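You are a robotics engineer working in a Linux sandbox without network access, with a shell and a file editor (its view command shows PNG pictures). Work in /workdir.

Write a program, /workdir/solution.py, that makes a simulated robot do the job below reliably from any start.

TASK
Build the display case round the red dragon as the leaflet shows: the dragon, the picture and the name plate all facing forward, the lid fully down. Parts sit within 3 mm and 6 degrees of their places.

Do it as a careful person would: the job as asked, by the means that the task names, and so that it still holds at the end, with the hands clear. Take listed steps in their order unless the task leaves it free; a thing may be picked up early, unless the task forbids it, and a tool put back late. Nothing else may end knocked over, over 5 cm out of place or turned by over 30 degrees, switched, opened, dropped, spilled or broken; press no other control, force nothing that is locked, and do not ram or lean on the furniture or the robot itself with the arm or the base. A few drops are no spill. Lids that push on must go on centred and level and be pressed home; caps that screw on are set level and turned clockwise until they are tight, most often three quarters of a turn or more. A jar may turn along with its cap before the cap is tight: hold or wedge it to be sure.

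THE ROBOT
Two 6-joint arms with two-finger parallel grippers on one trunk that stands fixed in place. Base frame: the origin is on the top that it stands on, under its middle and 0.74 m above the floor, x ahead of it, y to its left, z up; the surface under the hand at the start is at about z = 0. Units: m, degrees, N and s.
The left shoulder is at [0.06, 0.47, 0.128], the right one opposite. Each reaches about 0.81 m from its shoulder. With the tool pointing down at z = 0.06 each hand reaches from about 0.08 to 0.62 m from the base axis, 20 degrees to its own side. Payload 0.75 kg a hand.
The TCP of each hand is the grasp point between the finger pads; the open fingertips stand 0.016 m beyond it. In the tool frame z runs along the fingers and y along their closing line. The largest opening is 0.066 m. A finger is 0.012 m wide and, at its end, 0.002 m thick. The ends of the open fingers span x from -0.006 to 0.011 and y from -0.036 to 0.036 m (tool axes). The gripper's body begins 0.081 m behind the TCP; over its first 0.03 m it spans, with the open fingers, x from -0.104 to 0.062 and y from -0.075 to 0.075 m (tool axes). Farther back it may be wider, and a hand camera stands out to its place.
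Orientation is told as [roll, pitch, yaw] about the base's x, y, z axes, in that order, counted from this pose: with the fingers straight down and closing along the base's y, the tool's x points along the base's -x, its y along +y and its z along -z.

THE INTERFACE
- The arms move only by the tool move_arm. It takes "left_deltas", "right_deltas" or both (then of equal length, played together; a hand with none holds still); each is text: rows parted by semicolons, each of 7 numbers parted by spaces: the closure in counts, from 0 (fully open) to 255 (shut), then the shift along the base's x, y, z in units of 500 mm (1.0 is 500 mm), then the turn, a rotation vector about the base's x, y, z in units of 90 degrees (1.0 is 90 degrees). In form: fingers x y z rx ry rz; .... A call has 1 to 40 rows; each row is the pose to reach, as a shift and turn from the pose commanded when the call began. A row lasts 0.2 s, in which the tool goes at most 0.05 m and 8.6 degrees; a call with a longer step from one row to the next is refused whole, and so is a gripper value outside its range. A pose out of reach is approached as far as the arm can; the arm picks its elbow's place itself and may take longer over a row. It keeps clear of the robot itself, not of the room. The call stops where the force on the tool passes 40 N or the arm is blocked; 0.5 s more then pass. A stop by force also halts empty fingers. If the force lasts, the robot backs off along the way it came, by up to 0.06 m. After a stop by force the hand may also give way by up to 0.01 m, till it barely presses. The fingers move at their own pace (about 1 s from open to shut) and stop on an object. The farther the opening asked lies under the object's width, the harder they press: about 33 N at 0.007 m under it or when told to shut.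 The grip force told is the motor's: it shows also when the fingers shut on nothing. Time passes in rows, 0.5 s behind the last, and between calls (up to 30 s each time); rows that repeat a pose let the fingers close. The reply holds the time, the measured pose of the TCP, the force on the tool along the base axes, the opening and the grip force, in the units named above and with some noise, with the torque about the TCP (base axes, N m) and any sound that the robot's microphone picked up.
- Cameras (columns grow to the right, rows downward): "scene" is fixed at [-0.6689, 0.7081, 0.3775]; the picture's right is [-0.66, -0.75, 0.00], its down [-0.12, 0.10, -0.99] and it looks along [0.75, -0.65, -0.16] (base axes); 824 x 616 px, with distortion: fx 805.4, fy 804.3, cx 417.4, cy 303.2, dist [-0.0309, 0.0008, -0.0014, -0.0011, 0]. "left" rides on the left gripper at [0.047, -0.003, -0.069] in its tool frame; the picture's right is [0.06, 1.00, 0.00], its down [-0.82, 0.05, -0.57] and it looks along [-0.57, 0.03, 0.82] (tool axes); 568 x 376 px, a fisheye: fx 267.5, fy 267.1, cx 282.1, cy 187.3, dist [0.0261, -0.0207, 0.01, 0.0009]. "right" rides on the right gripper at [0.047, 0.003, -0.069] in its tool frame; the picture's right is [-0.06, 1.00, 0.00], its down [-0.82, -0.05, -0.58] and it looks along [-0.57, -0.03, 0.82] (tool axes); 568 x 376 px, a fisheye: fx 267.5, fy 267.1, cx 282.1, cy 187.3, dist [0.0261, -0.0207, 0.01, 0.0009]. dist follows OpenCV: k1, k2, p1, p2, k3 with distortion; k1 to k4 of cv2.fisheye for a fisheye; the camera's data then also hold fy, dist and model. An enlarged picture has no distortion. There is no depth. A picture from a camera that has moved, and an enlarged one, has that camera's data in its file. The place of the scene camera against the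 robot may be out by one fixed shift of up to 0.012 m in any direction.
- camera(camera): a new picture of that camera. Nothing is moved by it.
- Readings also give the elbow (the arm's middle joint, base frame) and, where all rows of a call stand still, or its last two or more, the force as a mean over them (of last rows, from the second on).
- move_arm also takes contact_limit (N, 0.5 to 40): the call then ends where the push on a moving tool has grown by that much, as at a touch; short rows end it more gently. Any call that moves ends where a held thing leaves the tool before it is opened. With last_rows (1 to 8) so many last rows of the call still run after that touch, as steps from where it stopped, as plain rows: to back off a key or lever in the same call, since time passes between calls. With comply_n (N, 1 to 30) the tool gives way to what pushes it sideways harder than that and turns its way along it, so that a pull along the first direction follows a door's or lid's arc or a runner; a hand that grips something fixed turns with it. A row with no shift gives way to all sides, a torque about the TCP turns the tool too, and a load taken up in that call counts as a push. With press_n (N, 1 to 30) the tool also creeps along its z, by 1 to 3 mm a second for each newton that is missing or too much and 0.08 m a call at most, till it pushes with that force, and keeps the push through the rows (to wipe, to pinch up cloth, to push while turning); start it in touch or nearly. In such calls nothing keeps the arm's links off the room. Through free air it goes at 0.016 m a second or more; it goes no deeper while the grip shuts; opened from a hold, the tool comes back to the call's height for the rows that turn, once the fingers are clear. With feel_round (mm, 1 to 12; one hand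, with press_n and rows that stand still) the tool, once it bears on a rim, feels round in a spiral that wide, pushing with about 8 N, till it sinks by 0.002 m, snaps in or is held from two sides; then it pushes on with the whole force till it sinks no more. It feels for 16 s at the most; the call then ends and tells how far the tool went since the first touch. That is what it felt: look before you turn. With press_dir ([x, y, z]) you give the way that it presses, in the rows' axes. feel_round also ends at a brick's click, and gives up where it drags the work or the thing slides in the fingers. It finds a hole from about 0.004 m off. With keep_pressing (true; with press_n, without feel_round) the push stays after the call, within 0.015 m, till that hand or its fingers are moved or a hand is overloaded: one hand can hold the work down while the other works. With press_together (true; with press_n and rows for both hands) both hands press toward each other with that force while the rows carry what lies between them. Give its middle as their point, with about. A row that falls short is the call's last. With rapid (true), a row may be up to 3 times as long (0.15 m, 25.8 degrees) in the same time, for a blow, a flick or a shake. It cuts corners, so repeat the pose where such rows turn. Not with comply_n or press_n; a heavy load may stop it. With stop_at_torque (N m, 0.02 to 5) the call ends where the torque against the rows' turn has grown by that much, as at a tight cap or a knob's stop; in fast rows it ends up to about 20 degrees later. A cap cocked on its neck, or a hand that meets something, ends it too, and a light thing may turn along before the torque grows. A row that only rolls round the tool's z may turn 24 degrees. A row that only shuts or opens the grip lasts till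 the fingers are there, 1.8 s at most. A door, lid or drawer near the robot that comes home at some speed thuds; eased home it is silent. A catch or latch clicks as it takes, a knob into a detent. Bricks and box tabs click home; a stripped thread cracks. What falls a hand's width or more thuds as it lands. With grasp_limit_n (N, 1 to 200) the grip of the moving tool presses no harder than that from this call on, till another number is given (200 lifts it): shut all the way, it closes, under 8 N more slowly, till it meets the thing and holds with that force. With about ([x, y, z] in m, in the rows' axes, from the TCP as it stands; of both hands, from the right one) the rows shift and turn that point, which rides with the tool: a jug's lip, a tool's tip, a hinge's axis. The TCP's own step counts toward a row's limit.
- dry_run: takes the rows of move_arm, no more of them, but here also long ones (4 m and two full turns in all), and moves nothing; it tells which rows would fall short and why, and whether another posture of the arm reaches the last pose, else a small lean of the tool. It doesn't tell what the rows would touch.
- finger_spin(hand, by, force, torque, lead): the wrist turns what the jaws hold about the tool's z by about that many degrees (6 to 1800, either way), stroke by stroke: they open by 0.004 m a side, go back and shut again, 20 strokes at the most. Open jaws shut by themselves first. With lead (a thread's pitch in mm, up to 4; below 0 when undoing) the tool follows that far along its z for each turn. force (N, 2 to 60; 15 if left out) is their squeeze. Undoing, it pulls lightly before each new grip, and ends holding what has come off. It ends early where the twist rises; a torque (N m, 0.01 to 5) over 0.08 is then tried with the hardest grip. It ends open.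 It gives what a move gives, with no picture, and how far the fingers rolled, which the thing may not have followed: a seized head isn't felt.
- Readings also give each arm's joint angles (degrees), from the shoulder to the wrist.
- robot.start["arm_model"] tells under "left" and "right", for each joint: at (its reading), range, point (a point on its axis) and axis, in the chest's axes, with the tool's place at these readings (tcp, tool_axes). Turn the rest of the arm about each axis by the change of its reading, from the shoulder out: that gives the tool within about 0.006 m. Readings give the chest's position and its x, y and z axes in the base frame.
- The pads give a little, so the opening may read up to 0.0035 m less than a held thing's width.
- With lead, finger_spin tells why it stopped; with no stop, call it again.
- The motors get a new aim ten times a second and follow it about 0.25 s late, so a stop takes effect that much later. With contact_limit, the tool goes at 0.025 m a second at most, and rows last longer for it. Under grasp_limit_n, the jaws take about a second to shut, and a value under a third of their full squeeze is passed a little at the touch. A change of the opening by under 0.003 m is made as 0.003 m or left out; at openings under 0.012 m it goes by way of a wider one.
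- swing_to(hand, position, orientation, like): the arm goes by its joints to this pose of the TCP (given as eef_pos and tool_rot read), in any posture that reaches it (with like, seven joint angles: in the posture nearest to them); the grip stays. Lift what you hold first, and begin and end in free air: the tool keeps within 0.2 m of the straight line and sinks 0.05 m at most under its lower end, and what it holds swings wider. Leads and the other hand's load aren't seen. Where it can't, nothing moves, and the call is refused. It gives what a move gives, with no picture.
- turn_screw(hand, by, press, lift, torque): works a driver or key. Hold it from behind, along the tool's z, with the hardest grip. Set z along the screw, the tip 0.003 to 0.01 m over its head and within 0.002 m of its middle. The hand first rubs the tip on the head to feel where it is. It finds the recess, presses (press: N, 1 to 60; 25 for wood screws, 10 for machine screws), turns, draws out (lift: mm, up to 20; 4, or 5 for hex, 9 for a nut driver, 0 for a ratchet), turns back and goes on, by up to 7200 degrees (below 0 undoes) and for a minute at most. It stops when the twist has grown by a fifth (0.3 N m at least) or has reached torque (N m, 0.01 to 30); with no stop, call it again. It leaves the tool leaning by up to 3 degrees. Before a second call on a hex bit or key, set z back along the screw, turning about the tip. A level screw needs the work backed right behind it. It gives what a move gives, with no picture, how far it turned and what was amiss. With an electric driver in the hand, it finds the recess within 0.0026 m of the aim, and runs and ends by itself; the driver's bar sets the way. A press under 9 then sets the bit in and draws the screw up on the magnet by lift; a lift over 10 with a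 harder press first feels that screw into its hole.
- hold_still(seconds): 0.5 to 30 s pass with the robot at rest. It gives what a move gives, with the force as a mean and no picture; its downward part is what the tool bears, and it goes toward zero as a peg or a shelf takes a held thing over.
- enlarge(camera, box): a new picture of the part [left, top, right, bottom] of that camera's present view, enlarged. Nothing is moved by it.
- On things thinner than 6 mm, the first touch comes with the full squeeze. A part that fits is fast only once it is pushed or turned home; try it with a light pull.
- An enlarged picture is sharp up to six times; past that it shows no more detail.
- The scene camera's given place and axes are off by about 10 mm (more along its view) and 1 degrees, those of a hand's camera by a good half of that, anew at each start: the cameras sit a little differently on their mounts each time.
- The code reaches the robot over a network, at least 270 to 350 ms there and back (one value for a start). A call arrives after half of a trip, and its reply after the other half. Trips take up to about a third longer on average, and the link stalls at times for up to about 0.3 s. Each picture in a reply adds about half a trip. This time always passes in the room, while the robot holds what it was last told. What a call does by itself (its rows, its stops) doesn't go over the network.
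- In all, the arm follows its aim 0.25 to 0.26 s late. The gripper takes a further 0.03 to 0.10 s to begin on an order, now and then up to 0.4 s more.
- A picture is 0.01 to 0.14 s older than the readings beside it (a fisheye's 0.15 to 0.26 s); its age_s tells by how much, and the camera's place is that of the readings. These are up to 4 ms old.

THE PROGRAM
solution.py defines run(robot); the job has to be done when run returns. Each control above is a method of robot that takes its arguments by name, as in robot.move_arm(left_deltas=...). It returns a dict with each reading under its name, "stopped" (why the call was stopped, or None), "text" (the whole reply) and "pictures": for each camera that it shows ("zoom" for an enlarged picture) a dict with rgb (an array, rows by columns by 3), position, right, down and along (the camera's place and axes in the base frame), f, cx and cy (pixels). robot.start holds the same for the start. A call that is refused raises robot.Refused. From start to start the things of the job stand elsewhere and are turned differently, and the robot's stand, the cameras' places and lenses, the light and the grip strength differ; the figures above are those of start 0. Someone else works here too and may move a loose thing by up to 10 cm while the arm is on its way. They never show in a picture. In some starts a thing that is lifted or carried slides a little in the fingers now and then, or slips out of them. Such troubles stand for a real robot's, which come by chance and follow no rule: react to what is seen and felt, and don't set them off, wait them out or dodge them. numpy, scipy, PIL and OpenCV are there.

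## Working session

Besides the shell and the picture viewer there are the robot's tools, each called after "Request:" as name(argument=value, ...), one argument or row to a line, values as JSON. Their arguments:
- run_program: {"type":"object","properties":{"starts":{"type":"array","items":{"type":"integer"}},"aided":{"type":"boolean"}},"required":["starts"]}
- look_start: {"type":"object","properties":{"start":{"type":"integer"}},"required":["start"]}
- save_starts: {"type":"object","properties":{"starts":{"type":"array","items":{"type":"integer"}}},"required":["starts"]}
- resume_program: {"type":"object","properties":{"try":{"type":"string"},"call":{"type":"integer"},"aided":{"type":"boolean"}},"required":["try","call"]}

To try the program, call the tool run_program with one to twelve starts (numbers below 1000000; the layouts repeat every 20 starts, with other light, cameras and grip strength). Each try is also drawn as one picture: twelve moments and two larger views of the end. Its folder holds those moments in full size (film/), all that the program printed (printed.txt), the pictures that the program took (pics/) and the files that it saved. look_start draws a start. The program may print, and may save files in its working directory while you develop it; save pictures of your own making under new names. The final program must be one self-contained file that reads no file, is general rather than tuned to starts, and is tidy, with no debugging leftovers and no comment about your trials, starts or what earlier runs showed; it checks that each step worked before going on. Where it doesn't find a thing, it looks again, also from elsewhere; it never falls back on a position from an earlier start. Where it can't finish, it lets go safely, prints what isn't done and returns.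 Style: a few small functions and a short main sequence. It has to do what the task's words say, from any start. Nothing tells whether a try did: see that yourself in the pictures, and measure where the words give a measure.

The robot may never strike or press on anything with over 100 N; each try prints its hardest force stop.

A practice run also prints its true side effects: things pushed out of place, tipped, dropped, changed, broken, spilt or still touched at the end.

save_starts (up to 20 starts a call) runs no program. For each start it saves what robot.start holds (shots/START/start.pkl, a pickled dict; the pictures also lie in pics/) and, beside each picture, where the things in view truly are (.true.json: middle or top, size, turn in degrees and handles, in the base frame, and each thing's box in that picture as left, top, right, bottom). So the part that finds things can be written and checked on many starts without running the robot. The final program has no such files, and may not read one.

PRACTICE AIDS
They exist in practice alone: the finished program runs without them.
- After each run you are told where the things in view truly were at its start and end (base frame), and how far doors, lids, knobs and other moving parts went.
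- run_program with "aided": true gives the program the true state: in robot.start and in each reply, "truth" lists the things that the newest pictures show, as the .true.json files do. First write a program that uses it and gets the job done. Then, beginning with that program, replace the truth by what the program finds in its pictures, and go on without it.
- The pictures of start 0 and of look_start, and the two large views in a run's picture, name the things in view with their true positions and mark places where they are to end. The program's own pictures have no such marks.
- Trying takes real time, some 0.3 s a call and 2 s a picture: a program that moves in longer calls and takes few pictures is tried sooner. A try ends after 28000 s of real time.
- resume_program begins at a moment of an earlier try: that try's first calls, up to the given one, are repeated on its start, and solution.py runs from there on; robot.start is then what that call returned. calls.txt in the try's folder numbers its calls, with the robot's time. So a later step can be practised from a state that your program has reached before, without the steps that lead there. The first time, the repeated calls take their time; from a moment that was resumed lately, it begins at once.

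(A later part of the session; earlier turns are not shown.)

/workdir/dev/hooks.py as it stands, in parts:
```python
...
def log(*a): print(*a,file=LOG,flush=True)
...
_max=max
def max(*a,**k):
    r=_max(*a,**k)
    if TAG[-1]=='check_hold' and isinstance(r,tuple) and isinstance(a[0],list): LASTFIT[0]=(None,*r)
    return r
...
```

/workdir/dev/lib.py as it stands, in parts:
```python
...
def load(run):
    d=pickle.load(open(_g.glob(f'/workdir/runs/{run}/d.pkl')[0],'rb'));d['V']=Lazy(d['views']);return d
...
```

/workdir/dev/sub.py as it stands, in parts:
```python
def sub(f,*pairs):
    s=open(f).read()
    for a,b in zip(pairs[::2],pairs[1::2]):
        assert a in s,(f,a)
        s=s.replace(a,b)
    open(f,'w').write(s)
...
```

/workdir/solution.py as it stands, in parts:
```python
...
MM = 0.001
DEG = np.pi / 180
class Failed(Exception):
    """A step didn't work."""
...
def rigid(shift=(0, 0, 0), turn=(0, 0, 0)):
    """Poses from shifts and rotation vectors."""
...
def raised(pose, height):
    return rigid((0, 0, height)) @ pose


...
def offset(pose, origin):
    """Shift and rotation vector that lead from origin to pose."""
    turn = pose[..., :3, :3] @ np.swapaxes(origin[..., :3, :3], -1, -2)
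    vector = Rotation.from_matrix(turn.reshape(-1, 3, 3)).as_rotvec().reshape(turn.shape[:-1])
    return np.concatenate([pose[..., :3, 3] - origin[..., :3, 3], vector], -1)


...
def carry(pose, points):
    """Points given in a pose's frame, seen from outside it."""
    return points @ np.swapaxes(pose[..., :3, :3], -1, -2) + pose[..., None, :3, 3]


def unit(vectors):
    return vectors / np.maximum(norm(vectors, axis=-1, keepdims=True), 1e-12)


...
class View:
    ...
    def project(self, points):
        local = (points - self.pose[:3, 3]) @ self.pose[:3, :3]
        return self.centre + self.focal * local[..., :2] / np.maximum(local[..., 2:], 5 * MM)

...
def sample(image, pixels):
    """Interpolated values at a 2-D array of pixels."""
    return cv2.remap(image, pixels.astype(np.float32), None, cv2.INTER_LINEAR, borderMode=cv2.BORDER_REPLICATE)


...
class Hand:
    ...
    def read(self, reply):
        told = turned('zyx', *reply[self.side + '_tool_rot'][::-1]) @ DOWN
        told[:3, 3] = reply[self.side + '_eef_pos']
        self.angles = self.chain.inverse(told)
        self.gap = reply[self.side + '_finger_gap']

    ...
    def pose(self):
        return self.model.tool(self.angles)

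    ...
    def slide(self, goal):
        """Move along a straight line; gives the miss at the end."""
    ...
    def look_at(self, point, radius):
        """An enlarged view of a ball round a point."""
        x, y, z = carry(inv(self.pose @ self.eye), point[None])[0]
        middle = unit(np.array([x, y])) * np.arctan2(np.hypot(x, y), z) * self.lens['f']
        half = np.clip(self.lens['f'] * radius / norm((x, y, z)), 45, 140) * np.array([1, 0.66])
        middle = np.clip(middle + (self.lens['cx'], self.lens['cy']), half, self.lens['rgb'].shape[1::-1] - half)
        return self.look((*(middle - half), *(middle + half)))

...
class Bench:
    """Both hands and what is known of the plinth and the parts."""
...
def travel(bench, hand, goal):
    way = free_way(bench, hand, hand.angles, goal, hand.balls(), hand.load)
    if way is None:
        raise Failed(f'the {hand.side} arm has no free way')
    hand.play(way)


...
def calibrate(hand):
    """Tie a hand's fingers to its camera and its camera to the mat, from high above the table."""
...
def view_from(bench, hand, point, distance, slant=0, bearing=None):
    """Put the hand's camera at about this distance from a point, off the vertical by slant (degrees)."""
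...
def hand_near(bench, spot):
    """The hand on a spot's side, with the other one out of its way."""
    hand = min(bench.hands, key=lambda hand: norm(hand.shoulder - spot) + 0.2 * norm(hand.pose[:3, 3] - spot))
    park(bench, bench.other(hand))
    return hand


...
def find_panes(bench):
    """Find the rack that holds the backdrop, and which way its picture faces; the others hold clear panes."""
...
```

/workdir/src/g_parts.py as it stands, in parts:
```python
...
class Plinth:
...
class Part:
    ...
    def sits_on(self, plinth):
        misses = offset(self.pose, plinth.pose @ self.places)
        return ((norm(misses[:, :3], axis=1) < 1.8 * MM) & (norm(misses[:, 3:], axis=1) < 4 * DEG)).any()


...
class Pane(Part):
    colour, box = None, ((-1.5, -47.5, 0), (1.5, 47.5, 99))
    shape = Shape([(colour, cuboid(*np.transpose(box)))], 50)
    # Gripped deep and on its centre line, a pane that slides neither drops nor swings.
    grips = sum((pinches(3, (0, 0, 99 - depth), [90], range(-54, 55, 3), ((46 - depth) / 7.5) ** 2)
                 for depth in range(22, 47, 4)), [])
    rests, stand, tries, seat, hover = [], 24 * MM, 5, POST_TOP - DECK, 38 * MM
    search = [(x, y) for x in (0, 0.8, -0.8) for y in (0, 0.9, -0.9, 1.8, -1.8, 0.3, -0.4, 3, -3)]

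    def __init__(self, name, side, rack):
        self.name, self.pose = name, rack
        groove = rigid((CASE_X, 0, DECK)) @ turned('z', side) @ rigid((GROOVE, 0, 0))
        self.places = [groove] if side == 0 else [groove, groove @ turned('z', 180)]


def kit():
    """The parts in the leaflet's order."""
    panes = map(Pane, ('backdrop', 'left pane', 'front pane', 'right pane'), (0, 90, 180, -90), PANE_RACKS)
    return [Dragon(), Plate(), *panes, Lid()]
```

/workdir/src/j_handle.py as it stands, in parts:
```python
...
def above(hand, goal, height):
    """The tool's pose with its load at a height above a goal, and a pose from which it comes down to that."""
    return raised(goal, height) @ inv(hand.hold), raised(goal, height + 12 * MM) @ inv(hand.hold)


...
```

```bash
cd /workdir && cat src/h_find.py src/i_grasp.py
```

```text
# ---------------------------------------------------------------- finding the parts

LOOKOUTS = np.array([(-70, -200), (-130, 0), (20, -330), (-180, -300), (-140, 170), (20, 0), (20, 300)]) * MM
CLOSE, FINE, GOOD_MATCH = (1.2, 1.2, 0.7, 0.5, 0.4), (3, 2, 1.2, 0.7, 0.5, 0.4), 0.36
FLAT = spread((3, 3, 0.01), (0.01, 0.01, 3))


def bearing(vector):
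    return np.arctan2(vector[1], vector[0]) / DEG


def refit(shape, guesses, views, *rest):
    """The best fit from guesses that may be spot on or a little off."""
    return max((best_fit(shape, guesses, views, reaches, *rest) for reaches in (CLOSE, FINE)), key=lambda found: found[1])


def hand_near(bench, spot):
    """The hand on a spot's side, with the other one out of its way."""
    hand = min(bench.hands, key=lambda hand: norm(hand.shoulder - spot) + 0.2 * norm(hand.pose[:3, 3] - spot))
    park(bench, bench.other(hand))
    return hand


def patches(bench, part, view, near):
    """Spots, level with a point and the nearest first, that show the part's colour and no known thing."""
    mask = cv2.morphologyEx((view.likeness(part.colour) > 0.5).astype(np.uint8), cv2.MORPH_OPEN, np.ones((3, 3)))
    _, _, stats, middles = cv2.connectedComponentsWithStats(mask)
    spots, eye = view.on_level(middles[1:], near[2]), view.pose[:3, 3]
    sizes = np.sqrt(stats[1:, cv2.CC_STAT_AREA]) * ((spots - eye) @ view.pose[:3, 2]) / view.focal
    spots = spots[(sizes > 9 * MM) & (sizes < 70 * MM) & (unit(eye - spots)[:, 2] > 0.6)]
    known = sum((thing.blocks() for thing in bench.known(part) if thing.colour), [LEAFLET])
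    spots = [spot for spot in spots if clearance(np.eye(4), np.linspace((*spot, 0), (*eye, 0), 60), known) > 2 * MM]
    return sorted(spots, key=lambda spot: norm(spot - near))


def recognise(part, views, spots, hiders):
    """The pose and match of a part whose colour shows at these spots in two views."""
    if part.pose is not None:
        pose, match = refit(part.shape, [part.pose], views, spread(4, 6), hiders)
        if match > GOOD_MATCH + 0.08:
            return pose, match
    sights = [unit(spot - view.pose[:3, 3]) for view, spot in zip(views, spots)]
    across = [1.002 * np.eye(3) - np.outer(sight, sight) for sight in sights]
    mark = np.linalg.solve(sum(across), sum(matrix @ spot for matrix, spot in zip(across, spots)))
    guesses = rigid(mark) @ part.stances @ rigid(np.multiply(part.mark, -MM))
    rough = sorted((fit(part.shape, guess, views, (10, 5), spread(10, 15), hiders) for guess in guesses),
                   key=lambda found: -found[1])
    return best_fit(part.shape, [pose for pose, _ in rough[:6]], views, (5, *FINE), spread(10, 15), hiders)


def level_out(part, hiders):
    """Let a part stand flat on the table or the mat if the pictures agree; the plinth always does."""
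    level = min((0, MAT_TOP), key=lambda height: abs(part.pose[2, 3] - height))
    if tilt(part.pose) < 4 * DEG and abs(part.pose[2, 3] - level) < 4 * MM:
        flat = rigid((*part.pose[:2, 3], level)) @ turned('z', bearing(part.pose[:3, 0]))
        flat, match = refit(part.shape, [flat], part.views, FLAT, hiders)
        if isinstance(part, Plinth) or match > 0.85 * fit(part.shape, part.pose, part.views, CLOSE, FLAT, hiders)[1]:
            part.pose = flat


def shows_lettering(view, pose):
    """Whether the plate's front bears strokes in its upper half and none in its lower."""
    strokes = []
    for height in (15.7, 8.3):
        z, y = np.mgrid[height - 2:height + 2:0.2, -23:23:0.2] * MM
        band = sample(view.rgb, view.project(carry(pose, np.stack([np.full_like(y, -3.5 * MM), y, z], -1))))
        ripple = ndimage.gaussian_filter1d(np.sqrt(band.mean(0)), 3, 0, 2, mode='nearest', truncate=6)
        strokes.append(np.percentile(norm(ripple, axis=1), 65))
    return unit(pose[:3, 3] - view.pose[:3, 3]) @ pose[:3, 0] > 0.15 and strokes[0] > 2.5 * strokes[1]


def read_plate(bench, hand, plate, views):
    """Look at the plate's faces, and turn its pose so that the lettering is upright and in front."""
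    middle = rigid((0, 0, 12 * MM))
    flips = [middle @ turned('zx', yaw, roll) @ inv(middle) for yaw in (0, 180) for roll in (0, 180)]
    spot, front = (plate.pose @ middle)[:3, 3], -plate.pose[:3, 0]
    lying = abs(front[2]) > 0.7
    for slant, face in [(0, front)] if lying else itertools.product((30, 42), (front, -front)):
        view_from(bench, hand, spot, 0.2, slant, bearing(face))
        views.append(hand.look_at(spot, 55 * MM))
        plate.pose = fit(plate.shape, plate.pose, views, (5, *FINE), spread(5, 8), bench.hiders(plate))[0]
        for pose in plate.pose @ flips:
            if shows_lettering(views[-1], pose):
                plate.pose = pose
                return
    if not lying:
        raise Failed('the name plate shows no lettering')
    # Face down, it can be read only once it is stood up; a toppled plate's foot tends to be its higher edge.
    plate.pose = max(plate.pose @ flips, key=lambda pose: pose[2, 0] - pose[2, 2])


def inspect(bench, part, spot):
    """Look at a spot from two sides; if the part is there, note its pose."""
    hand, views, spots = hand_near(bench, spot), [], [spot]
    for side in (-60, 60):
        views.append(view_from(bench, hand, spots[-1], part.distance, 22, bearing(hand.shoulder - spot) + side))
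        spots.append((patches(bench, part, views[-1], spots[-1]) + spots[-1:])[0])
    pose, match = recognise(part, views, spots[1:], bench.hiders(part))
    if match < GOOD_MATCH:
        return False
    part.pose, part.views = pose, views
    if isinstance(part, Plate):
        read_plate(bench, hand, part, views)
    level_out(part, bench.hiders(part))
    return True


def likely_spots(bench, part):
    """Where the part was last, then wherever its colour shows from one lookout after another."""
    height = MAT_TOP + part.mark[2] * MM
    lookouts = list(LOOKOUTS)
    if part.pose is not None:
        yield carry(part.pose, np.multiply([part.mark], MM))[0]
        lookouts.insert(0, part.pose[:2, 3])
        part.pose = None
    for lookout in lookouts:
        spot = np.array([*lookout, height])
        with contextlib.suppress(Failed):
            hand = hand_near(bench, spot)
            view_from(bench, hand, spot, 0.28)
            yield from patches(bench, part, hand.look(WIDE_VIEW), spot)[:3]


def locate(bench, part):
    for spot in likely_spots(bench, part):
        with contextlib.suppress(Failed):
            if inspect(bench, part, spot):
                return
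    raise Failed(f'the {part.name} was not found')


def shows_picture(view, pose):
    """Whether a pane's front bears the backdrop's blue sky and orange sun."""
    sky, sun = (np.median(sample(view.log, view.project(carry(pose, cuboid([-1.5], ys, zs) * MM))[None])[0], 0)
                for ys, zs in ((range(-40, 41, 5), range(78, 96, 3)), (range(-25, -15), range(52, 62))))
    return sky[2] - sky[1] > 0.1 and (sun - sky) @ (1, 0, -1) > 1


def find_panes(bench):
    """Find the rack that holds the backdrop, and which way its picture faces; the others hold clear panes."""
    for slant, yaw, rack in itertools.product((25, 40), (0, 180), range(len(PANE_RACKS))):
        pose = PANE_RACKS[rack] @ turned('z', yaw)
        spot = raised(pose, 60 * MM)[:3, 3]
        with contextlib.suppress(Failed):
            if shows_picture(view_from(bench, hand_near(bench, spot), spot, 0.22, slant, 180 + yaw), pose):
                panes = [part for part in bench.parts if isinstance(part, Pane)]
                for pane, place in zip(panes, [pose, *np.delete(PANE_RACKS, rack, 0)]):
                    pane.pose = place
                return
    raise Failed('the backdrop was not found')


def follow_plinth(bench):
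    """Locate the plinth anew; the parts that sit in it have moved with it."""
    plinth, before = bench.plinth, bench.plinth.pose
    seated = [part for part in bench.parts if part.sits_on(plinth)]
    locate(bench, plinth)
    # Panes blur the fit, so with them a slight move is only partly believed.
    move = offset(plinth.pose, before)
    if any(isinstance(part, Pane) for part in seated) and norm(move[:3]) < 1.3 * MM and norm(move[3:]) < DEG:
        plinth.pose = nudged(before, move / 3)
    for part in seated:
        part.pose = plinth.pose @ inv(before) @ part.pose


# ---------------------------------------------------------------- choosing a grip

def opening_for(width):
    return min(width + 18 * MM, FULL_GAP)


def fitting_grips(part):
    """The part's grips in which the open hand keeps off the rest of it: poses, widths and costs."""
    def room(pose, width):
        balls = hand_balls(opening_for(width) - 6 * MM)
        centres = np.c_[carry(pose, balls[:, :3]), np.ones(len(balls))]
        return min(((centres @ hull.equations.T).max(1) - balls[:, 3]).min() for hull in part.shape.hulls)

    return map(np.array, zip(*(grip for grip in part.grips if room(*grip[:2]) > 1 * MM)))


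def grip_costs(bench, part, grips, widths, pose, lift):
    """How awkward each grip is for each hand with the part at a pose, and lifted from there."""
    costs = np.full((2, len(grips)), np.inf)
    tools = np.array([pose @ grips, backed(pose @ grips, 2 * part.hover), raised(pose @ grips, lift)])
    for cost, hand in zip(costs, bench.hands):
        slack, blocks = hand.chain.slack(hand.model.angles(tools)).min(0) / DEG, bench.blocks(hand, part)
        for width in np.unique(widths[slack > 0]):
            some, balls = (widths == width) & (slack > 0), hand_balls(opening_for(width))
            room = np.minimum(clearance(tools[:, some], balls, blocks) / MM,
                              clearance(tools[:, some], balls, bench.ground()) / MM * 3 + 5).min(0)
            cost[some] = np.where(room > 2.5, np.maximum(10 - room, 0) ** 2 / 10, np.inf)
        cost += np.maximum(10 - slack, 0) ** 2 / 40
    return costs


def stopovers(bench, part):
    """Poses on free patches of the mat, at which a part can be gripped anew."""
    spots = rigid(cuboid((-115, -105, -50, 0, 50), range(-260, 120, 20), [8]) * MM)
    turns = [turned('z', yaw) @ rest for yaw in range(0, 360, 30) for rest in part.rests]
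    poses = np.array([spot @ turn for spot in spots for turn in turns]).reshape(-1, 4, 4)
    balls = part.balls(np.eye(4))
    on_mat = (abs(carry(poses, balls[:, :3])[..., :2]) + balls[:, 3:] < MAT_HALF).all((1, 2))
    poses = poses[on_mat & (clearance(poses, balls, bench.ground()[2:] + bench.blocks(bench.hands[0], part)) > 9 * MM)]
    return list(np.random.permutation(poses)[:250])


def next_moves(bench, part):
    """Moves (hand, grip, width, goal) that bring a part nearer to its place, the best first."""
    grips, widths, effort = fitting_grips(part)
    here = grip_costs(bench, part, grips, widths, part.pose, part.stand + part.hover) + effort
    poses = list(bench.plinth.pose @ part.places)
    costs = [grip_costs(bench, part, grips, widths, goal, part.seat + part.hover) for goal in poses]
    if np.min(here + costs) > 10:
        poses += stopovers(bench, part)
        costs += [grip_costs(bench, part, grips, widths, pose, part.hover) for pose in poses[len(costs):]]
    costs, ahead = np.array(costs), np.where(np.arange(len(poses)) < len(part.places), 0, np.inf)
    for _ in range(3):
        held = (costs + ahead[:, None, None]).min(0) + effort
        ahead = np.minimum(ahead, (costs + held).min((1, 2)) + 6)
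    totals = here + costs + ahead[:, None, None]
    for best in np.argsort(totals, axis=None)[:min(np.isfinite(totals).sum(), 30)]:
        pose, hand, grip = np.unravel_index(best, totals.shape)
        yield bench.hands[hand], grips[grip], widths[grip], poses[pose], part.seat * (pose < len(part.places))


def choose_move(bench, part):
    """The best move that has a free way."""
    for hand, grip, width, goal, seat in next_moves(bench, part):
        start = hand.model.angles(raised(part.pose @ grip, part.stand + part.hover))
        balls = np.vstack([hand_balls(width), part.balls(inv(grip))])
        if free_way(bench, hand, start, raised(goal @ grip, seat + part.hover), balls, part) is not None:
            return hand, grip, width, goal, seat
    raise Failed(f'no hand can move the {part.name} from where it is')
```

```bash
cd /workdir && cat src/j_handle.py src/k_main.py
```

```text
# ---------------------------------------------------------------- picking and placing

def look_again(bench, hand, part):
    """Calibrate where the hand stands, and make sure that the part is still where it was."""
    view, hiders = hand.fix(part.view), bench.hiders(part)
    if part.colour:
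        if fit(part.shape, part.pose, [view], FINE, spread(1.5, 2), hiders)[1] < GOOD_MATCH:
            raise Failed(f'the {part.name} is no longer where it was')
        part.pose = fit(part.shape, part.pose, [*part.views, view], FINE, spread(1.5, 2), hiders)[0]


def check_hold(bench, hand, strict=True):
    """Calibrate where the hand stands, and see whether its load has slid or swung in the fingers."""
    part = hand.load
    if hand.gap < 0.8 * MM:
        hand.load = None
        raise Failed(f'the {part.name} is not in the fingers')
    view = hand.fix(part.view)
    if part.colour:
        tips, held = hand.pose @ rigid(TIP), hand.pose @ hand.hold
        known = [spread((3, 0.3, 3), (1, 5, 1), hand.pose), bench.hiders(part)]
        fits = [fit(part.shape, held, [view], reaches, *known) for reaches in (CLOSE, FINE)]
        guesses = [raised(tips @ turned('y', swing) @ inv(tips) @ held, -slip * MM)
                   for slip in (0, 3.5, 7, 10.5, 14) for swing in (-12, 0, 12)]
        fits += [best_fit(part.shape, guesses, [view], reaches, *known) for reaches in (CLOSE, FINE)]
        pose, match = max(fits, key=lambda found: found[1] - 0.01 * norm(offset(found[0], held)[:3]) / MM)
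        if match > GOOD_MATCH:
            hand.hold = inv(hand.pose) @ pose
        elif strict:
            raise Failed(f'the {part.name} sits askew in the fingers')
    return view


def pick(bench, hand, part, grip, width):
    park(bench, bench.other(hand))
    hand.opening = opening_for(width)
    travel(bench, hand, backed(part.pose @ grip, 2 * part.hover))
    look_again(bench, hand, part)
    for step in (backed(grip, part.hover), grip):
        hand.settle(part.pose @ step, backed(part.pose @ step, 23 * MM), 1.4)
        look_again(bench, hand, part)
    hand.fingers(0)
    # The fingers centre the part and square it to themselves; the rest of the miss stays.
    tips = rigid(TIP)
    miss = offset(inv(hand.pose) @ part.pose @ grip @ tips, tips) * (1, 0, 1, 0, 1, 0)
    hand.load, hand.hold = part, nudged(tips, miss) @ inv(grip @ tips)
    hand.slide(raised(hand.aimed, part.stand + part.hover))
    check_hold(bench, hand)


def track_plinth(bench, hand, view):
    """Refit the plinth beside the held part, in one picture; gives the move since it was last seen."""
    plinth, before = bench.plinth, bench.plinth.pose
    hiders = [(hand.load.shape, hand.pose @ hand.hold), *bench.hiders(plinth, hand.load)]
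    pose, match = fit(plinth.shape, before, [view], CLOSE, FLAT, hiders)
    if match > GOOD_MATCH:
        plinth.pose = pose
    return plinth.pose @ inv(before)


def height_above(hand, goal):
    return (hand.pose @ hand.hold - goal)[2, 3]


def above(hand, goal, height):
    """The tool's pose with its load at a height above a goal, and a pose from which it comes down to that."""
    return raised(goal, height) @ inv(hand.hold), raised(goal, height + 12 * MM) @ inv(hand.hold)


def lower(hand, goal, bottom, step):
    """Lower the load step by step to a height above a goal, or until it bears on something; gives its height."""
    misses = [offset(hand.pose, hand.aimed)]
    while height_above(hand, goal) > bottom and misses[-1][2] < 11 * MM:
        misses.append(hand.slide(raised(hand.aimed, -step)))
        lag = misses[-1] - misses
        if lag[-3:, 2].max() > 1.2 * step or lag[-6:, 2].max() > 1.9 * step or norm(lag[0, :2]) > 8 * MM:
            break
    return height_above(hand, goal)


def enter(bench, hand, goal, seat):
    """Feel for the mouth of a seat, touch by touch, until the load goes in.

    A pane can't be seen in the fingers: how far it has slid is felt, and if it is off, it has most likely swung.
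    """
    part, inside = hand.load, max(0.9 * seat - 4 * MM, 0.42 * seat)
    height = seat if part.colour else lower(hand, goal, seat + 6 * MM, 2.7 * MM) - 3 * MM
    for x, y in np.array(part.search) * MM:
        shift = rigid((x, y, 0), (0 if part.colour else y / part.seat, 0, 0))
        top = seat + 5 * MM if part.colour else np.clip(height, seat, seat + 29 * MM) + 9 * MM
        hand.approach(*above(hand, goal @ shift, top + 4 * MM))
        view = check_hold(bench, hand)
        if isinstance(part, (Dragon, Plate)):
            goal = track_plinth(bench, hand, view) @ goal
        hand.settle(*above(hand, goal @ shift, top), (0.55, 0.55, 2.5))
        height = lower(hand, goal, inside, 2.7 * MM)
        if height <= inside:
            return
    raise Failed(f'the {part.name} does not go in')


def run_down(hand, goal):
    """Lower a pane to the floor of its groove; where it binds, a light grip lets it turn straight."""
    if lower(hand, goal, 0.3 * MM, 6 * MM) > 15 * MM:
        hand.fingers(0, force=5)
        if lower(hand, goal, 0.3 * MM, 6 * MM) > hand.load.hover:
            hand.fingers(0)
            raise Failed(f'the {hand.load.name} jams')


def put(bench, hand, goal, seat):
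    """Set the load down, into a seat of this depth; if that fails, draw it straight out again."""
    part = hand.load
    travel(bench, hand, above(hand, goal, seat + part.hover)[0])
    check_hold(bench, hand, strict=seat > 0)
    try:
        hand.settle(*above(hand, goal, seat + part.hover - 4 * MM), 2)
        if seat:
            enter(bench, hand, goal, seat)
        else:
            check_hold(bench, hand, strict=False)
        if isinstance(part, Pane):
            run_down(hand, goal)
        else:
            lower(hand, goal, 0.3 * MM, 3.5 * MM)
    except Failed:
        hand.slide(above(hand, goal, seat + part.hover)[0])
        raise
    part.pose = goal
    release(hand, part)


def release(hand, part):
    hand.load = None
    hand.fingers(min(hand.gap + 12 * MM, FULL_GAP))
    hand.slide(backed(hand.aimed, 2 * part.hover))


# ---------------------------------------------------------------- the job

def let_go(bench, part):
    """Empty the hands: a held part goes back to where it was taken from."""
    for hand in bench.hands:
        if hand.load is not None:
            with contextlib.suppress(Failed):
                check_hold(bench, hand, strict=False)
                put(bench, hand, part.pose, part.stand)
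        if hand.opening == 0:
            with contextlib.suppress(Failed):
                release(hand, part)


def install(bench, part):
    """Move a part, by way of stopovers if need be, until it is found to be in its place."""
    for _ in range(part.tries):
        try:
            hand, grip, width, goal, seat = choose_move(bench, part)
            pick(bench, hand, part, grip, width)
            put(bench, hand, goal, seat)
        except Failed as trouble:
            print(f'Trying again: {trouble}.')
            let_go(bench, part)
        if part.colour:
            locate(bench, part)
        if not isinstance(part, Lid):
            follow_plinth(bench)
        if part.sits_on(bench.plinth):
            return
    raise Failed(f'the {part.name} would not go into its place')


def survey(bench):
    for hand in bench.hands:
        calibrate(hand)
    find_panes(bench)
    for thing in (bench.plinth, *bench.parts):
        if thing.colour:
            locate(bench, thing)


def run(robot):
    bench = Bench(robot, Plinth(), kit())
    left = list(bench.parts)
    try:
        survey(bench)
        for part in bench.parts:
            install(bench, part)
            left.remove(part)
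        print('The display case is built.')
    except Failed as trouble:
        print(f'Stopped: {trouble}. Not in place: {", ".join(part.name for part in left)}.')
    for hand in bench.hands:
        with contextlib.suppress(Failed):
            park(bench, hand)
```

```bash
cd /workdir && cat dev/sub.py dev/build.sh dev/lg && cat /tmp/s.py && ls; cat dev/wrap.py dev/hooks.py dev/watch.py
```

```text
def sub(f,*pairs):
    s=open(f).read()
    for a,b in zip(pairs[::2],pairs[1::2]):
        assert a in s,(f,a)
        s=s.replace(a,b)
    open(f,'w').write(s)
def span(f,a,b,new):
    s=open(f).read();i=s.index(a);j=s.index(b,i) if b else len(s);open(f,'w').write(s[:i]+new+s[j:])
cd /workdir; cat src/*.py dev/watch.py dev/hooks.py dev/wrap.py > solution.py
sed 's/  */ /g; s/\. / /g; s/\.\]/]/g; s/\[ /[/g; s/check_hold/H/; s/look_again/L/' /workdir/runs/$1/log.txt
exec(open('/workdir/dev/lib.py').read())
def score(view,pose):
    z,y=np.mgrid[8:96,-90:90.1:0.25]*MM
    face=sample(view.log@np.float32([.5,.25,.25]),view.project(carry(pose,np.stack([0*y,y,z],-1))))
    slope=np.median(ndimage.gaussian_filter(face,(1.5,2.5),(0,1)),0)
    both=np.sqrt(np.maximum(slope[380:],0)*np.maximum(-slope[:-380],0));k=both.argmax()
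    rest=both.copy();rest[max(k-10,0):k+10]=0
    return y[0,k+190]/MM,both[k]*1000,rest.max()*1000
for r in RUNS:
    V=load(r)['V'];o=[]
    ks=[k for k in range(12) if V.l[k]['tag']=='rack' and V.l[k]['located']]
    for k,rack in ((ks[1],2),(ks[1],1),(ks[1],0),(ks[0],1),(ks[0],0)):
        o.append('%5.2f %4.1f/%3.1f'%score(V[k],PANE_RACKS[rack]))
    o.append('none %.1f'%score(V[ks[1]],rigid((.03,0,0))@PANE_RACKS[2])[1])
    print(r[4:].ljust(8),' | '.join(o))
dev
pics
runs
shots
solution.py
src
start0
_run=run
def run(robot):
    W=WW[0]=Watch(robot)
    try: _run(W)
    except Exception as e: print(traceback.format_exc()[-700:])
    finally: W.dump()
import warnings;warnings.simplefilter('ignore',UserWarning)
import time,traceback
LOG=open('log.txt','w')
def log(*a): print(*a,file=LOG,flush=True)
WW=[None];LASTFIT=[None]
_fit,_best=fit,best_fit
def fit(shape,*a):
    r=_fit(shape,*a);LASTFIT[0]=(shape,*r);return r
def best_fit(shape,*a):
    r=_best(shape,*a);LASTFIT[0]=(shape,*r);return r
_look=Hand.look
LOOKS=[]
def look(h,box=NEAR_VIEW):
    v=_look(h,box);WW[0].own(h,v,TAG[-1]);WW[0].rec[-1]['rgb']=cv2.imencode('.jpg',WW[0].rec[-1]['rgb'],[1,97])[1];LOOKS[:]=[v];return v
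Hand.look=look
_fix=Hand.fix
def fix(h,*a):
    p=h.pose;v=_fix(h,*a);WW[0].rec[-1].update(pose=v.pose,located=v.located,tool=h.pose);v.jump=offset(h.pose,p)/U6;LOOKS[:]=[v];return v
Hand.fix=fix
TAG=['']
def P6(p): return np.r_[p[:3,3]/MM,Rotation.from_matrix(p[:3,:3]).as_euler('xyz',degrees=True)].round(1)
def hook(name,after=None):
    f=globals()[name]
    def g(*a,**k):
        TAG.append(name)
        try: r=f(*a,**k)
        except Exception as e: log(' '*len(TAG),name,'RAISED',repr(e)[:200],'call',WW[0].n,'v',len(WW[0].rec)-1);raise
        finally: TAG.pop()
        log(' '*len(TAG),name,f'c{WW[0].n} v{len(WW[0].rec)-1}',*(after(r,*a) if after else ()));return r
    globals()[name]=g
def note(part,pose): WW[0].rec[-1].update(part=part.name,ppose=pose)
_max=max
def max(*a,**k):
    r=_max(*a,**k)
    if TAG[-1]=='check_hold' and isinstance(r,tuple) and isinstance(a[0],list): LASTFIT[0]=(None,*r)
    return r
def m(): return f'm{LASTFIT[0][2]:.2f}' if LASTFIT[0] else ''
def lv(): return f"loc{int(LOOKS[0].located)} j{norm(LOOKS[0].jump[:3]):.1f}" if hasattr(LOOKS[0],'jump') else ''
hook('inspect',lambda r,b,p,s:(p.name,r,(s/MM).round(),m(),P6(LASTFIT[0][1]),note(p,LASTFIT[0][1]) or ''))
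hook('locate',lambda r,b,p:(p.name,P6(p.pose)))
hook('look_again',lambda r,b,h,p:(lv(),m(),P6(p.pose),note(p,p.pose) or ''))
hook('check_hold',lambda r,b,h:(lv(),m(),'at',P6(h.pose@h.hold),'tip',(carry(inv(h.hold),TIP[None])[0]/MM).round(1),'gap',round(h.gap/MM,1),note(h.load,h.pose@h.hold) or ''))
hook('choose_move',lambda r,b,p:(p.name,r[0].side,P6(r[1]@rigid(TIP)@DOWN),r[2],P6(r[3]),r[4]))
STEPS=[];_creep=Hand.slide
def creep(h,a):
    r=_creep(h,a)
    if h.load: STEPS.append(h.pose@h.hold)
    return r
Hand.slide=creep
APP=[];_app=Hand.approach;_set=Hand.settle
def app(h,*a): r=_app(h,*a);APP.append(r);return r
def sett(h,*a): APP.clear();_set(h,*a);log(' '*len(TAG),' settle',*['%.1f,%.1f,%.1f'%tuple(r[:3]/MM) for r in APP])
Hand.approach=app;Hand.settle=sett
def steps(aim):
    o=' '.join('%.1f,%.1f,%.1f@%.1f'%tuple((offset(p,aim)/U6)[[0,1,5,2]]) for p in STEPS[-4:]);STEPS.clear();return o
hook('lower',lambda r,h,aim,*a:(steps(aim),))
hook('track_plinth',lambda r,b,*a:(m(),P6(b.plinth.pose)[[0,1,5]]))
hook('travel',lambda r,b,h,g:((offset(h.pose,g)[:3]/MM).round(),))
for _n in ('pick','put','enter','calibrate','find_panes'): hook(_n)
import pickle
class Watch:
    """dev wrapper: keeps truth, logs odd replies, scene close-ups"""
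    def __init__(s,robot):
        s.robot=robot;s.start=robot.start;s.Refused=robot.Refused;s.truth=robot.start.get('truth',[]);s.rec=[];s.last=None;s.n=0
        b=[t for t in s.truth if t['name']=='work board'];s.B=np.array(b[0]['centre'])*[1,1,0] if b else None
    def __getattr__(s,n):
        def f(**k):
            r=getattr(s.robot,n)(**k);s.last=r;s.n+=1
            if r.get('truth'): s.truth=r['truth']
            for key in r:
                if 'reach' in key or 'sound' in key or 'heard' in key: log('REPLY',s.n,key,r[key])
            return r
        return f
    def scene(s,point,radius,tag=''):
        p=s.start['pictures']['scene'];l=carry(inv(camera_pose(p)),(np.array(point)+s.B)[None])[0]
        c=np.array([p['cx'],p['cy']])+p['f']*l[:2]/l[2];h=max(p['f']*radius/l[2],52)*np.array([1.33,1])
        c=np.clip(c,h,np.array([824,616])-h)
        z=s.enlarge(camera='scene',box=[int(x) for x in (*(c-h),*(c+h))])['pictures']['zoom']
        s.keep(View(z,rigid(-s.B)@camera_pose(z)),tag=tag,side='scene')
    def keep(s,v,**i):
        s.rec.append(dict(i,rgb=v.rgb.astype(np.uint8),f=v.focal,cx=v.centre[0],cy=v.centre[1],pose=v.pose,located=getattr(v,'located',None),truth=s.truth))

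    def own(s,h,v,tag): s.keep(v,tag=tag,side=h.side,tool=h.pose,gap=h.gap,hold=h.hold)
    def dump(s): pickle.dump(dict(B=s.B,views=s.rec),open('d.pkl','wb'))
U6=np.repeat([MM,DEG],3);np.set_printoptions(precision=2,suppress=True,linewidth=200)
```

```bash
cd /workdir && cp -r src /tmp/src_027 && python3 - <<'E'
exec(open('dev/sub.py').read())
sub('src/g_parts.py','''        misses = offset(self.pose, plinth.pose @ self.places)
        return ((norm(misses[:, :3], axis=1) < 1.8 * MM) & (norm(misses[:, 3:], axis=1) < 4 * DEG)).any()''','''        mark = rigid(np.multiply(self.mark, MM))
        misses = offset(self.pose @ mark, plinth.pose @ self.places @ mark)
        return ((norm(misses[:, :3], axis=1) < 2.2 * MM) & (norm(misses[:, 3:], axis=1) < 5.5 * DEG)).any()''',
"    colour, box = None, ((-1.5, -47.5, 0), (1.5, 47.5, 99))","    colour, mark, box = None, (0, 0, 50), ((-1.5, -47.5, 0), (1.5, 47.5, 99))")
sub('src/j_handle.py','''            return
    raise Failed(f'the {part.name} does not go in')''','''            return
    hand.hold = hand.hold @ rigid((0, 0, min(seat - height, 0)))
    raise Failed(f'the {part.name} does not go in')''',
'''    part = hand.load
    travel(bench, hand, above(hand, goal, seat + part.hover)[0])
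''','''    part, clear = hand.load, above(hand, goal, seat + hand.load.hover)[0]
    travel(bench, hand, clear)
''','''        hand.slide(above(hand, goal, seat + part.hover)[0])
        raise''','''        hand.slide(clear)
        raise''')
E
python3 dev/pecks.py 025; python3 dev/pecks.py 027; python3 dev/pecks.py 024
cat > dev/exp5.py <<'E'
def edge_score(view,pose):
    z,y=np.mgrid[8:96,-90:90.1:0.25]*MM
    near=1.5*MM*np.sign((view.pose[:3,3]-pose[:3,3])@pose[:3,0])
    face=sample(view.log@np.float32([.5,.25,.25]),view.project(carry(pose,np.stack([0*y+near,y,z],-1))))
    slope=np.median(ndimage.gaussian_filter(face,(1.5,2.5),(0,1)),0)
    both=np.sqrt(np.maximum(slope[380:],0)*np.maximum(-slope[:-380],0));k=both.argmax()
    rest=both.copy();rest[_max(k-10,0):k+10]=0
    return y[0,k+190]/MM,both[k]*1000,rest.max()*1000
def run(robot):
    bench=Bench(robot,Plinth(),kit())
    for hand in bench.hands: calibrate(hand)
    find_panes(bench)
    for pane in bench.parts[2:6]:
        o=[]
        for side in (180,0):
            spot=raised(pane.pose,50*MM)[:3,3]
            try:
                hand=hand_near(bench,spot)
                v=view_from(bench,hand,spot,0.2,42,side)
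                s=unit(v.pose[:3,3]-spot)
                v2=hand.look_at(spot,0.11)
                o.append('%s%d s(%.2f,%.2f) %5.2f %4.1f/%3.1f  %5.2f %4.1f/%3.1f'%(hand.side[0],v.located,s[0],s[1],*edge_score(v,pane.pose),*edge_score(v2,pane.pose)))
            except Failed as e: o.append(str(e))
        print(' | '.join(o))
E
cat src/*.py dev/watch.py dev/hooks.py dev/exp5.py dev/wrap.py > solution.py
```

```text
0  drR1 naR2 baL1 leL2 frL2!put754 frL4!put8932!put118 frL1 riR1 liR1
1  drL1 naR naR11 baL3 leL1 frL1 riL1 liL1
2  drR1 naR2 baL1 leL2 frL2 riR2 liR1
3  drR6 naR1 baL4 leL3 frL2 riR1 liR!put105 liR!put111 liR1
4  drR4 naR!put47 naR1 baL0!put70 baL!pick75 baL!pick80 baL!pick85
5  drR1 naR1 baL1 leL1 frL1 riL1 liR1
7  drR1 naR2 baR3 leR1 frR5 riR2 liR1
9  drR3 naR naR1 baL2 leL1 frL1 riR1 liR!pick98 liR1
11  drR1 naL*!put40 naR!put53 naR naR naR naR naR1 baL2!put1264 baL1 leL1 frL2 riR1 liR2
12  drR4 naR2 baL1 leL1 frL2 riL1 liR1
4  drR5 naR1 baL5 leL4 frL28!put10740 frL28!put15430 frL28!put19130 frL28!put22842!put243 frL!pick248
20  drR1 naR*1 baL2 leL3 frL3 riR2 liR1
23  drR3 naR1 baL2 leL2 frL2 riR28!put11030 riR28!put14731 riR28!put18530 riR28!put22231 riR28!put26030
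24  drR1 naR1 naR1 naR1 naR1 naR1 naR1 naR1 naR1 naR1 naR!pick153 baL5 leL2 frL6 riR2 liR2
27  drR1 naR1 baR4 leR10 frR2 riR2 liR1
30  drL2 naR1 baL3 leL2 frL2 riL2 liR1
33  drR1 naR1 baL3 leL2 frL2 riR7 liR2
36  drR2 naR1 baL7 leL2 frL2 riL3 liR!pick92 liR!pick95 liR1
4  drR3 naR2 baL1!put5929!put88 baL!pick93 baL!pick98 baL!pick103
10  drL1 naR1 baL1 leL9 frL1 riL2 liR2
11  drR5 naR naR naR1 baL1 leL2 frL1 riR1 liR1 liR2 liR1 liR5 liR1 liR1 liR1 liL3 liL2 liR4
17  drL1 naL1 baL2 leL1 frL1 riL3 liR1
18  drR!pick33 drR drR1 naR2 baL2 leL1 frL11 riR1 liR1
19  drR3 naR1 baL1 leL1 frL1 riL1 liR1
```

Request:
run_program(
  starts=[0,3,4,7,10],
  aided=true,
)

```text
start 0: the program ran to its end; ended at 71 s after 39 calls; force stops 0; side effects: none; picture: runs/028_start0/film.png
truly, at the start (base frame, m): dragon figurine middle [0.143, -0.123, 0.049], turned -80.0 degrees; name plate middle [0.194, -0.317, 0.016], turned -109.0 degrees; backdrop panel middle [0.329, 0.18, 0.058], turned -90.0 degrees; acrylic pane middle [0.269, 0.18, 0.058], turned -90.0 degrees; acrylic pane middle [0.209, 0.18, 0.058], turned -90.0 degrees; acrylic pane middle [0.149, 0.18, 0.058], turned -90.0 degrees; case lid middle [0.295, -0.19, 0.025], turned -90.0 degrees; case plinth middle [0.236, -0.005, 0.073], turned -90.0 degrees; display case leaflet middle [0.5, -0.005, 0.133], turned -90.0 degrees; work board middle [0.24, -0.005, 0.016], turned -90.0 degrees
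truly, at the end (base frame, m): dragon figurine middle [0.143, -0.123, 0.049], turned -80.0 degrees; name plate middle [0.194, -0.317, 0.016], turned -109.0 degrees; backdrop panel middle [0.329, 0.18, 0.058], turned -90.0 degrees; acrylic pane middle [0.269, 0.18, 0.058], turned -90.0 degrees; acrylic pane middle [0.209, 0.18, 0.058], turned -90.0 degrees; acrylic pane middle [0.149, 0.18, 0.058], turned -90.0 degrees; case lid middle [0.295, -0.19, 0.025], turned -90.0 degrees; case plinth middle [0.236, -0.005, 0.073], turned -90.0 degrees; work board middle [0.24, -0.005, 0.016], turned -90.0 degrees; display case leaflet middle [0.5, -0.005, 0.133], turned -90.0 degrees
l1 s(-0.71,0.02)  0.00 106.4/1.9   0.00 105.6/1.2 | l1 s(0.56,0.41)  0.25 92.2/2.3   0.25 90.0/3.9
l1 s(-0.69,-0.05)  0.00 34.6/4.1   0.00 34.7/3.0 | l1 s(0.67,0.18)  0.00 15.1/3.5   0.00 15.8/3.6
l1 s(-0.71,-0.04)  0.00 33.0/3.3   0.00 32.0/3.3 | l1 s(0.69,-0.05)  0.00 16.9/3.9   0.00 20.7/4.2
l1 s(-0.71,-0.02)  0.00 20.9/3.0   0.25 19.8/3.7 | l1 s(0.69,-0.05)  0.00 37.9/0.6   0.00 38.2/0.8

start 3: the program ran to its end; ended at 69 s after 39 calls; force stops 0; side effects: none; picture: runs/028_start3/film.png
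truly, at the start (base frame, m): dragon figurine middle [0.203, -0.027, 0.049], turned 2.0 degrees; name plate middle [0.254, -0.161, 0.02], turned -117.0 degrees; backdrop panel middle [0.429, 0.18, 0.058], turned -90.0 degrees; acrylic pane middle [0.369, 0.18, 0.058], turned -90.0 degrees; acrylic pane middle [0.309, 0.18, 0.058], turned -90.0 degrees; acrylic pane middle [0.249, 0.18, 0.058], turned -90.0 degrees; case lid middle [0.395, -0.19, 0.025], turned -90.0 degrees; case plinth middle [0.336, -0.005, 0.073], turned -90.0 degrees; work board middle [0.34, -0.005, 0.016], turned -90.0 degrees; display case leaflet middle [0.6, -0.005, 0.133], turned -90.0 degrees
truly, at the end (base frame, m): dragon figurine middle [0.203, -0.027, 0.049], turned 2.0 degrees; name plate middle [0.254, -0.161, 0.02], turned -117.0 degrees; backdrop panel middle [0.429, 0.18, 0.058], turned -90.0 degrees; acrylic pane middle [0.369, 0.18, 0.058], turned -90.0 degrees; acrylic pane middle [0.309, 0.18, 0.058], turned -90.0 degrees; acrylic pane middle [0.249, 0.18, 0.058], turned -90.0 degrees; case lid middle [0.395, -0.19, 0.025], turned -90.0 degrees; case plinth middle [0.336, -0.005, 0.073], turned -90.0 degrees; work board middle [0.34, -0.005, 0.016], turned -90.0 degrees; display case leaflet middle [0.6, -0.005, 0.133], turned -90.0 degrees
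l1 s(-0.71,-0.01)  0.00 103.3/0.9  -0.25 102.1/1.0 | l1 s(0.56,0.41)  0.50 76.7/1.8   0.25 75.5/2.3
l1 s(-0.69,-0.05)  0.00 34.4/2.8   0.00 34.6/2.7 | l1 s(0.67,0.20)  0.00 18.1/2.2   0.25 18.1/1.9
l1 s(-0.70,-0.04)  0.00 34.0/2.4   0.00 34.1/2.2 | l1 s(0.70,-0.03) -0.25 28.4/2.0   0.00 28.8/2.1
l1 s(-0.69,-0.05)  0.00 28.7/2.0   0.00 29.2/2.3 | l1 s(0.71,-0.03) -0.25 30.7/1.5   0.00 31.0/1.2

start 4: the program ran to its end; ended at 69 s after 39 calls; force stops 0; side effects: none; picture: runs/028_start4/film.png
truly, at the start (base frame, m): dragon figurine middle [0.208, -0.172, 0.049], turned 117.0 degrees; name plate middle [0.258, -0.205, 0.02], turned -81.0 degrees; backdrop panel middle [0.429, 0.13, 0.058], turned -90.0 degrees; acrylic pane middle [0.369, 0.13, 0.058], turned -90.0 degrees; acrylic pane middle [0.309, 0.13, 0.058], turned -90.0 degrees; acrylic pane middle [0.249, 0.13, 0.058], turned -90.0 degrees; case lid middle [0.381, -0.267, 0.025], turned -171.0 degrees; case plinth middle [0.336, -0.055, 0.073], turned -90.0 degrees; work board middle [0.34, -0.055, 0.016], turned -90.0 degrees; display case leaflet middle [0.6, -0.058, 0.133], turned -90.0 degrees
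truly, at the end (base frame, m): dragon figurine middle [0.208, -0.172, 0.049], turned 117.0 degrees; name plate middle [0.258, -0.205, 0.02], turned -81.0 degrees; backdrop panel middle [0.429, 0.13, 0.058], turned -90.0 degrees; acrylic pane middle [0.369, 0.13, 0.058], turned -90.0 degrees; acrylic pane middle [0.309, 0.13, 0.058], turned -90.0 degrees; acrylic pane middle [0.249, 0.13, 0.058], turned -90.0 degrees; case lid middle [0.381, -0.267, 0.025], turned -171.0 degrees; case plinth middle [0.336, -0.055, 0.073], turned -90.0 degrees; work board middle [0.34, -0.055, 0.016], turned -90.0 degrees; display case leaflet middle [0.6, -0.058, 0.133], turned -90.0 degrees
l1 s(-0.73,-0.01)  0.00 81.6/0.8   0.00 81.8/1.1 | l1 s(0.37,0.53)  0.50 39.8/8.6   0.75 43.6/8.9
l1 s(-0.71,-0.05)  0.00 26.9/4.0   0.00 26.1/3.3 | l1 s(0.56,0.38)  0.00 24.6/2.1   0.00 24.2/2.0
l1 s(-0.71,-0.05)  0.00 27.1/2.6   0.00 27.3/2.7 | l1 s(0.67,0.18)  0.00 25.8/3.6   0.75 26.9/2.7
l1 s(-0.69,-0.06)  0.00 21.6/1.8   0.25 21.5/1.9 | l1 s(0.71,-0.04)  0.00 27.7/1.5   0.00 28.1/2.3

start 7: the program ran to its end; ended at 70 s after 39 calls; force stops 0; side effects: none; picture: runs/028_start7/film.png
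truly, at the start (base frame, m): dragon figurine middle [0.167, -0.288, 0.049], turned -11.0 degrees; name plate middle [0.218, -0.201, 0.02], turned -174.0 degrees; backdrop panel middle [0.379, 0.08, 0.058], turned -90.0 degrees; acrylic pane middle [0.319, 0.08, 0.058], turned -90.0 degrees; acrylic pane middle [0.259, 0.08, 0.058], turned -90.0 degrees; acrylic pane middle [0.199, 0.08, 0.058], turned -90.0 degrees; case lid middle [0.366, -0.327, 0.025], turned -168.0 degrees; case plinth middle [0.286, -0.105, 0.073], turned -90.0 degrees; work board middle [0.29, -0.105, 0.016], turned -90.0 degrees; display case leaflet middle [0.556, -0.116, 0.133], turned -91.0 degrees
truly, at the end (base frame, m): dragon figurine middle [0.167, -0.288, 0.049], turned -11.0 degrees; name plate middle [0.218, -0.201, 0.02], turned -174.0 degrees; backdrop panel middle [0.379, 0.08, 0.058], turned -90.0 degrees; acrylic pane middle [0.319, 0.08, 0.058], turned -90.0 degrees; acrylic pane middle [0.259, 0.08, 0.058], turned -90.0 degrees; acrylic pane middle [0.199, 0.08, 0.058], turned -90.0 degrees; case lid middle [0.366, -0.327, 0.025], turned -168.0 degrees; case plinth middle [0.286, -0.105, 0.073], turned -90.0 degrees; work board middle [0.29, -0.105, 0.016], turned -90.0 degrees; display case leaflet middle [0.556, -0.116, 0.133], turned -91.0 degrees
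l1 s(-0.71,0.01) -0.25 89.3/1.1  -0.25 95.7/1.2 | l1 s(0.55,0.39)  0.25 123.0/2.2   0.25 121.6/2.2
l1 s(-0.69,-0.05)  0.25 26.7/3.3   0.25 27.1/2.9 | l1 s(0.65,0.18)  0.25 17.4/3.9   0.25 18.9/4.1
l1 s(-0.70,-0.04)  0.25 27.4/1.7   0.00 27.1/1.6 | l1 s(0.68,-0.05)  0.00 30.6/1.6   0.00 28.8/1.2
l1 s(-0.71,-0.03)  0.25 16.5/1.9   0.50 16.9/1.8 | l1 s(0.68,-0.05)  0.00 38.2/0.5   0.00 38.2/0.5

start 10: the program ran to its end; ended at 70 s after 39 calls; force stops 0; side effects: none; picture: runs/028_start10/film.png
truly, at the start (base frame, m): dragon figurine middle [0.233, -0.068, 0.049], turned -117.0 degrees; name plate middle [0.423, -0.232, 0.02], turned 170.0 degrees; backdrop panel middle [0.429, 0.23, 0.058], turned -90.0 degrees; acrylic pane middle [0.369, 0.23, 0.058], turned -90.0 degrees; acrylic pane middle [0.309, 0.23, 0.058], turned -90.0 degrees; acrylic pane middle [0.249, 0.23, 0.058], turned -90.0 degrees; case lid middle [0.403, -0.123, 0.025], turned -13.0 degrees; case plinth middle [0.336, 0.045, 0.073], turned -90.0 degrees; work board middle [0.34, 0.045, 0.016], turned -90.0 degrees; display case leaflet middle [0.6, 0.045, 0.133], turned -90.0 degrees
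truly, at the end (base frame, m): dragon figurine middle [0.233, -0.068, 0.049], turned -117.0 degrees; name plate middle [0.423, -0.232, 0.02], turned 170.0 degrees; backdrop panel middle [0.429, 0.23, 0.058], turned -90.0 degrees; acrylic pane middle [0.369, 0.23, 0.058], turned -90.0 degrees; acrylic pane middle [0.309, 0.23, 0.058], turned -90.0 degrees; acrylic pane middle [0.249, 0.23, 0.058], turned -90.0 degrees; case lid middle [0.403, -0.123, 0.025], turned -13.0 degrees; case plinth middle [0.336, 0.045, 0.073], turned -90.0 degrees; work board middle [0.34, 0.045, 0.016], turned -90.0 degrees; display case leaflet middle [0.6, 0.045, 0.133], turned -90.0 degrees
l1 s(-0.71,0.03)  0.00 88.7/0.8  -0.25 84.6/1.1 | l1 s(0.55,0.40)  0.25 98.5/3.4   0.25 99.1/2.3
l1 s(-0.69,-0.04)  0.00 31.7/4.3   0.00 32.1/4.0 | l1 s(0.66,0.18)  0.00 23.5/1.8   1.00 23.6/1.7
l1 s(-0.70,-0.03)  0.00 31.8/2.9   0.00 31.3/2.5 | l1 s(0.69,-0.05)  0.00 31.1/2.3   0.25 30.6/2.2
l1 s(-0.71,-0.01)  0.00 22.0/1.8   0.00 21.4/2.0 | l1 s(0.69,-0.05)  0.00 34.7/1.1   0.00 35.7/1.4
```

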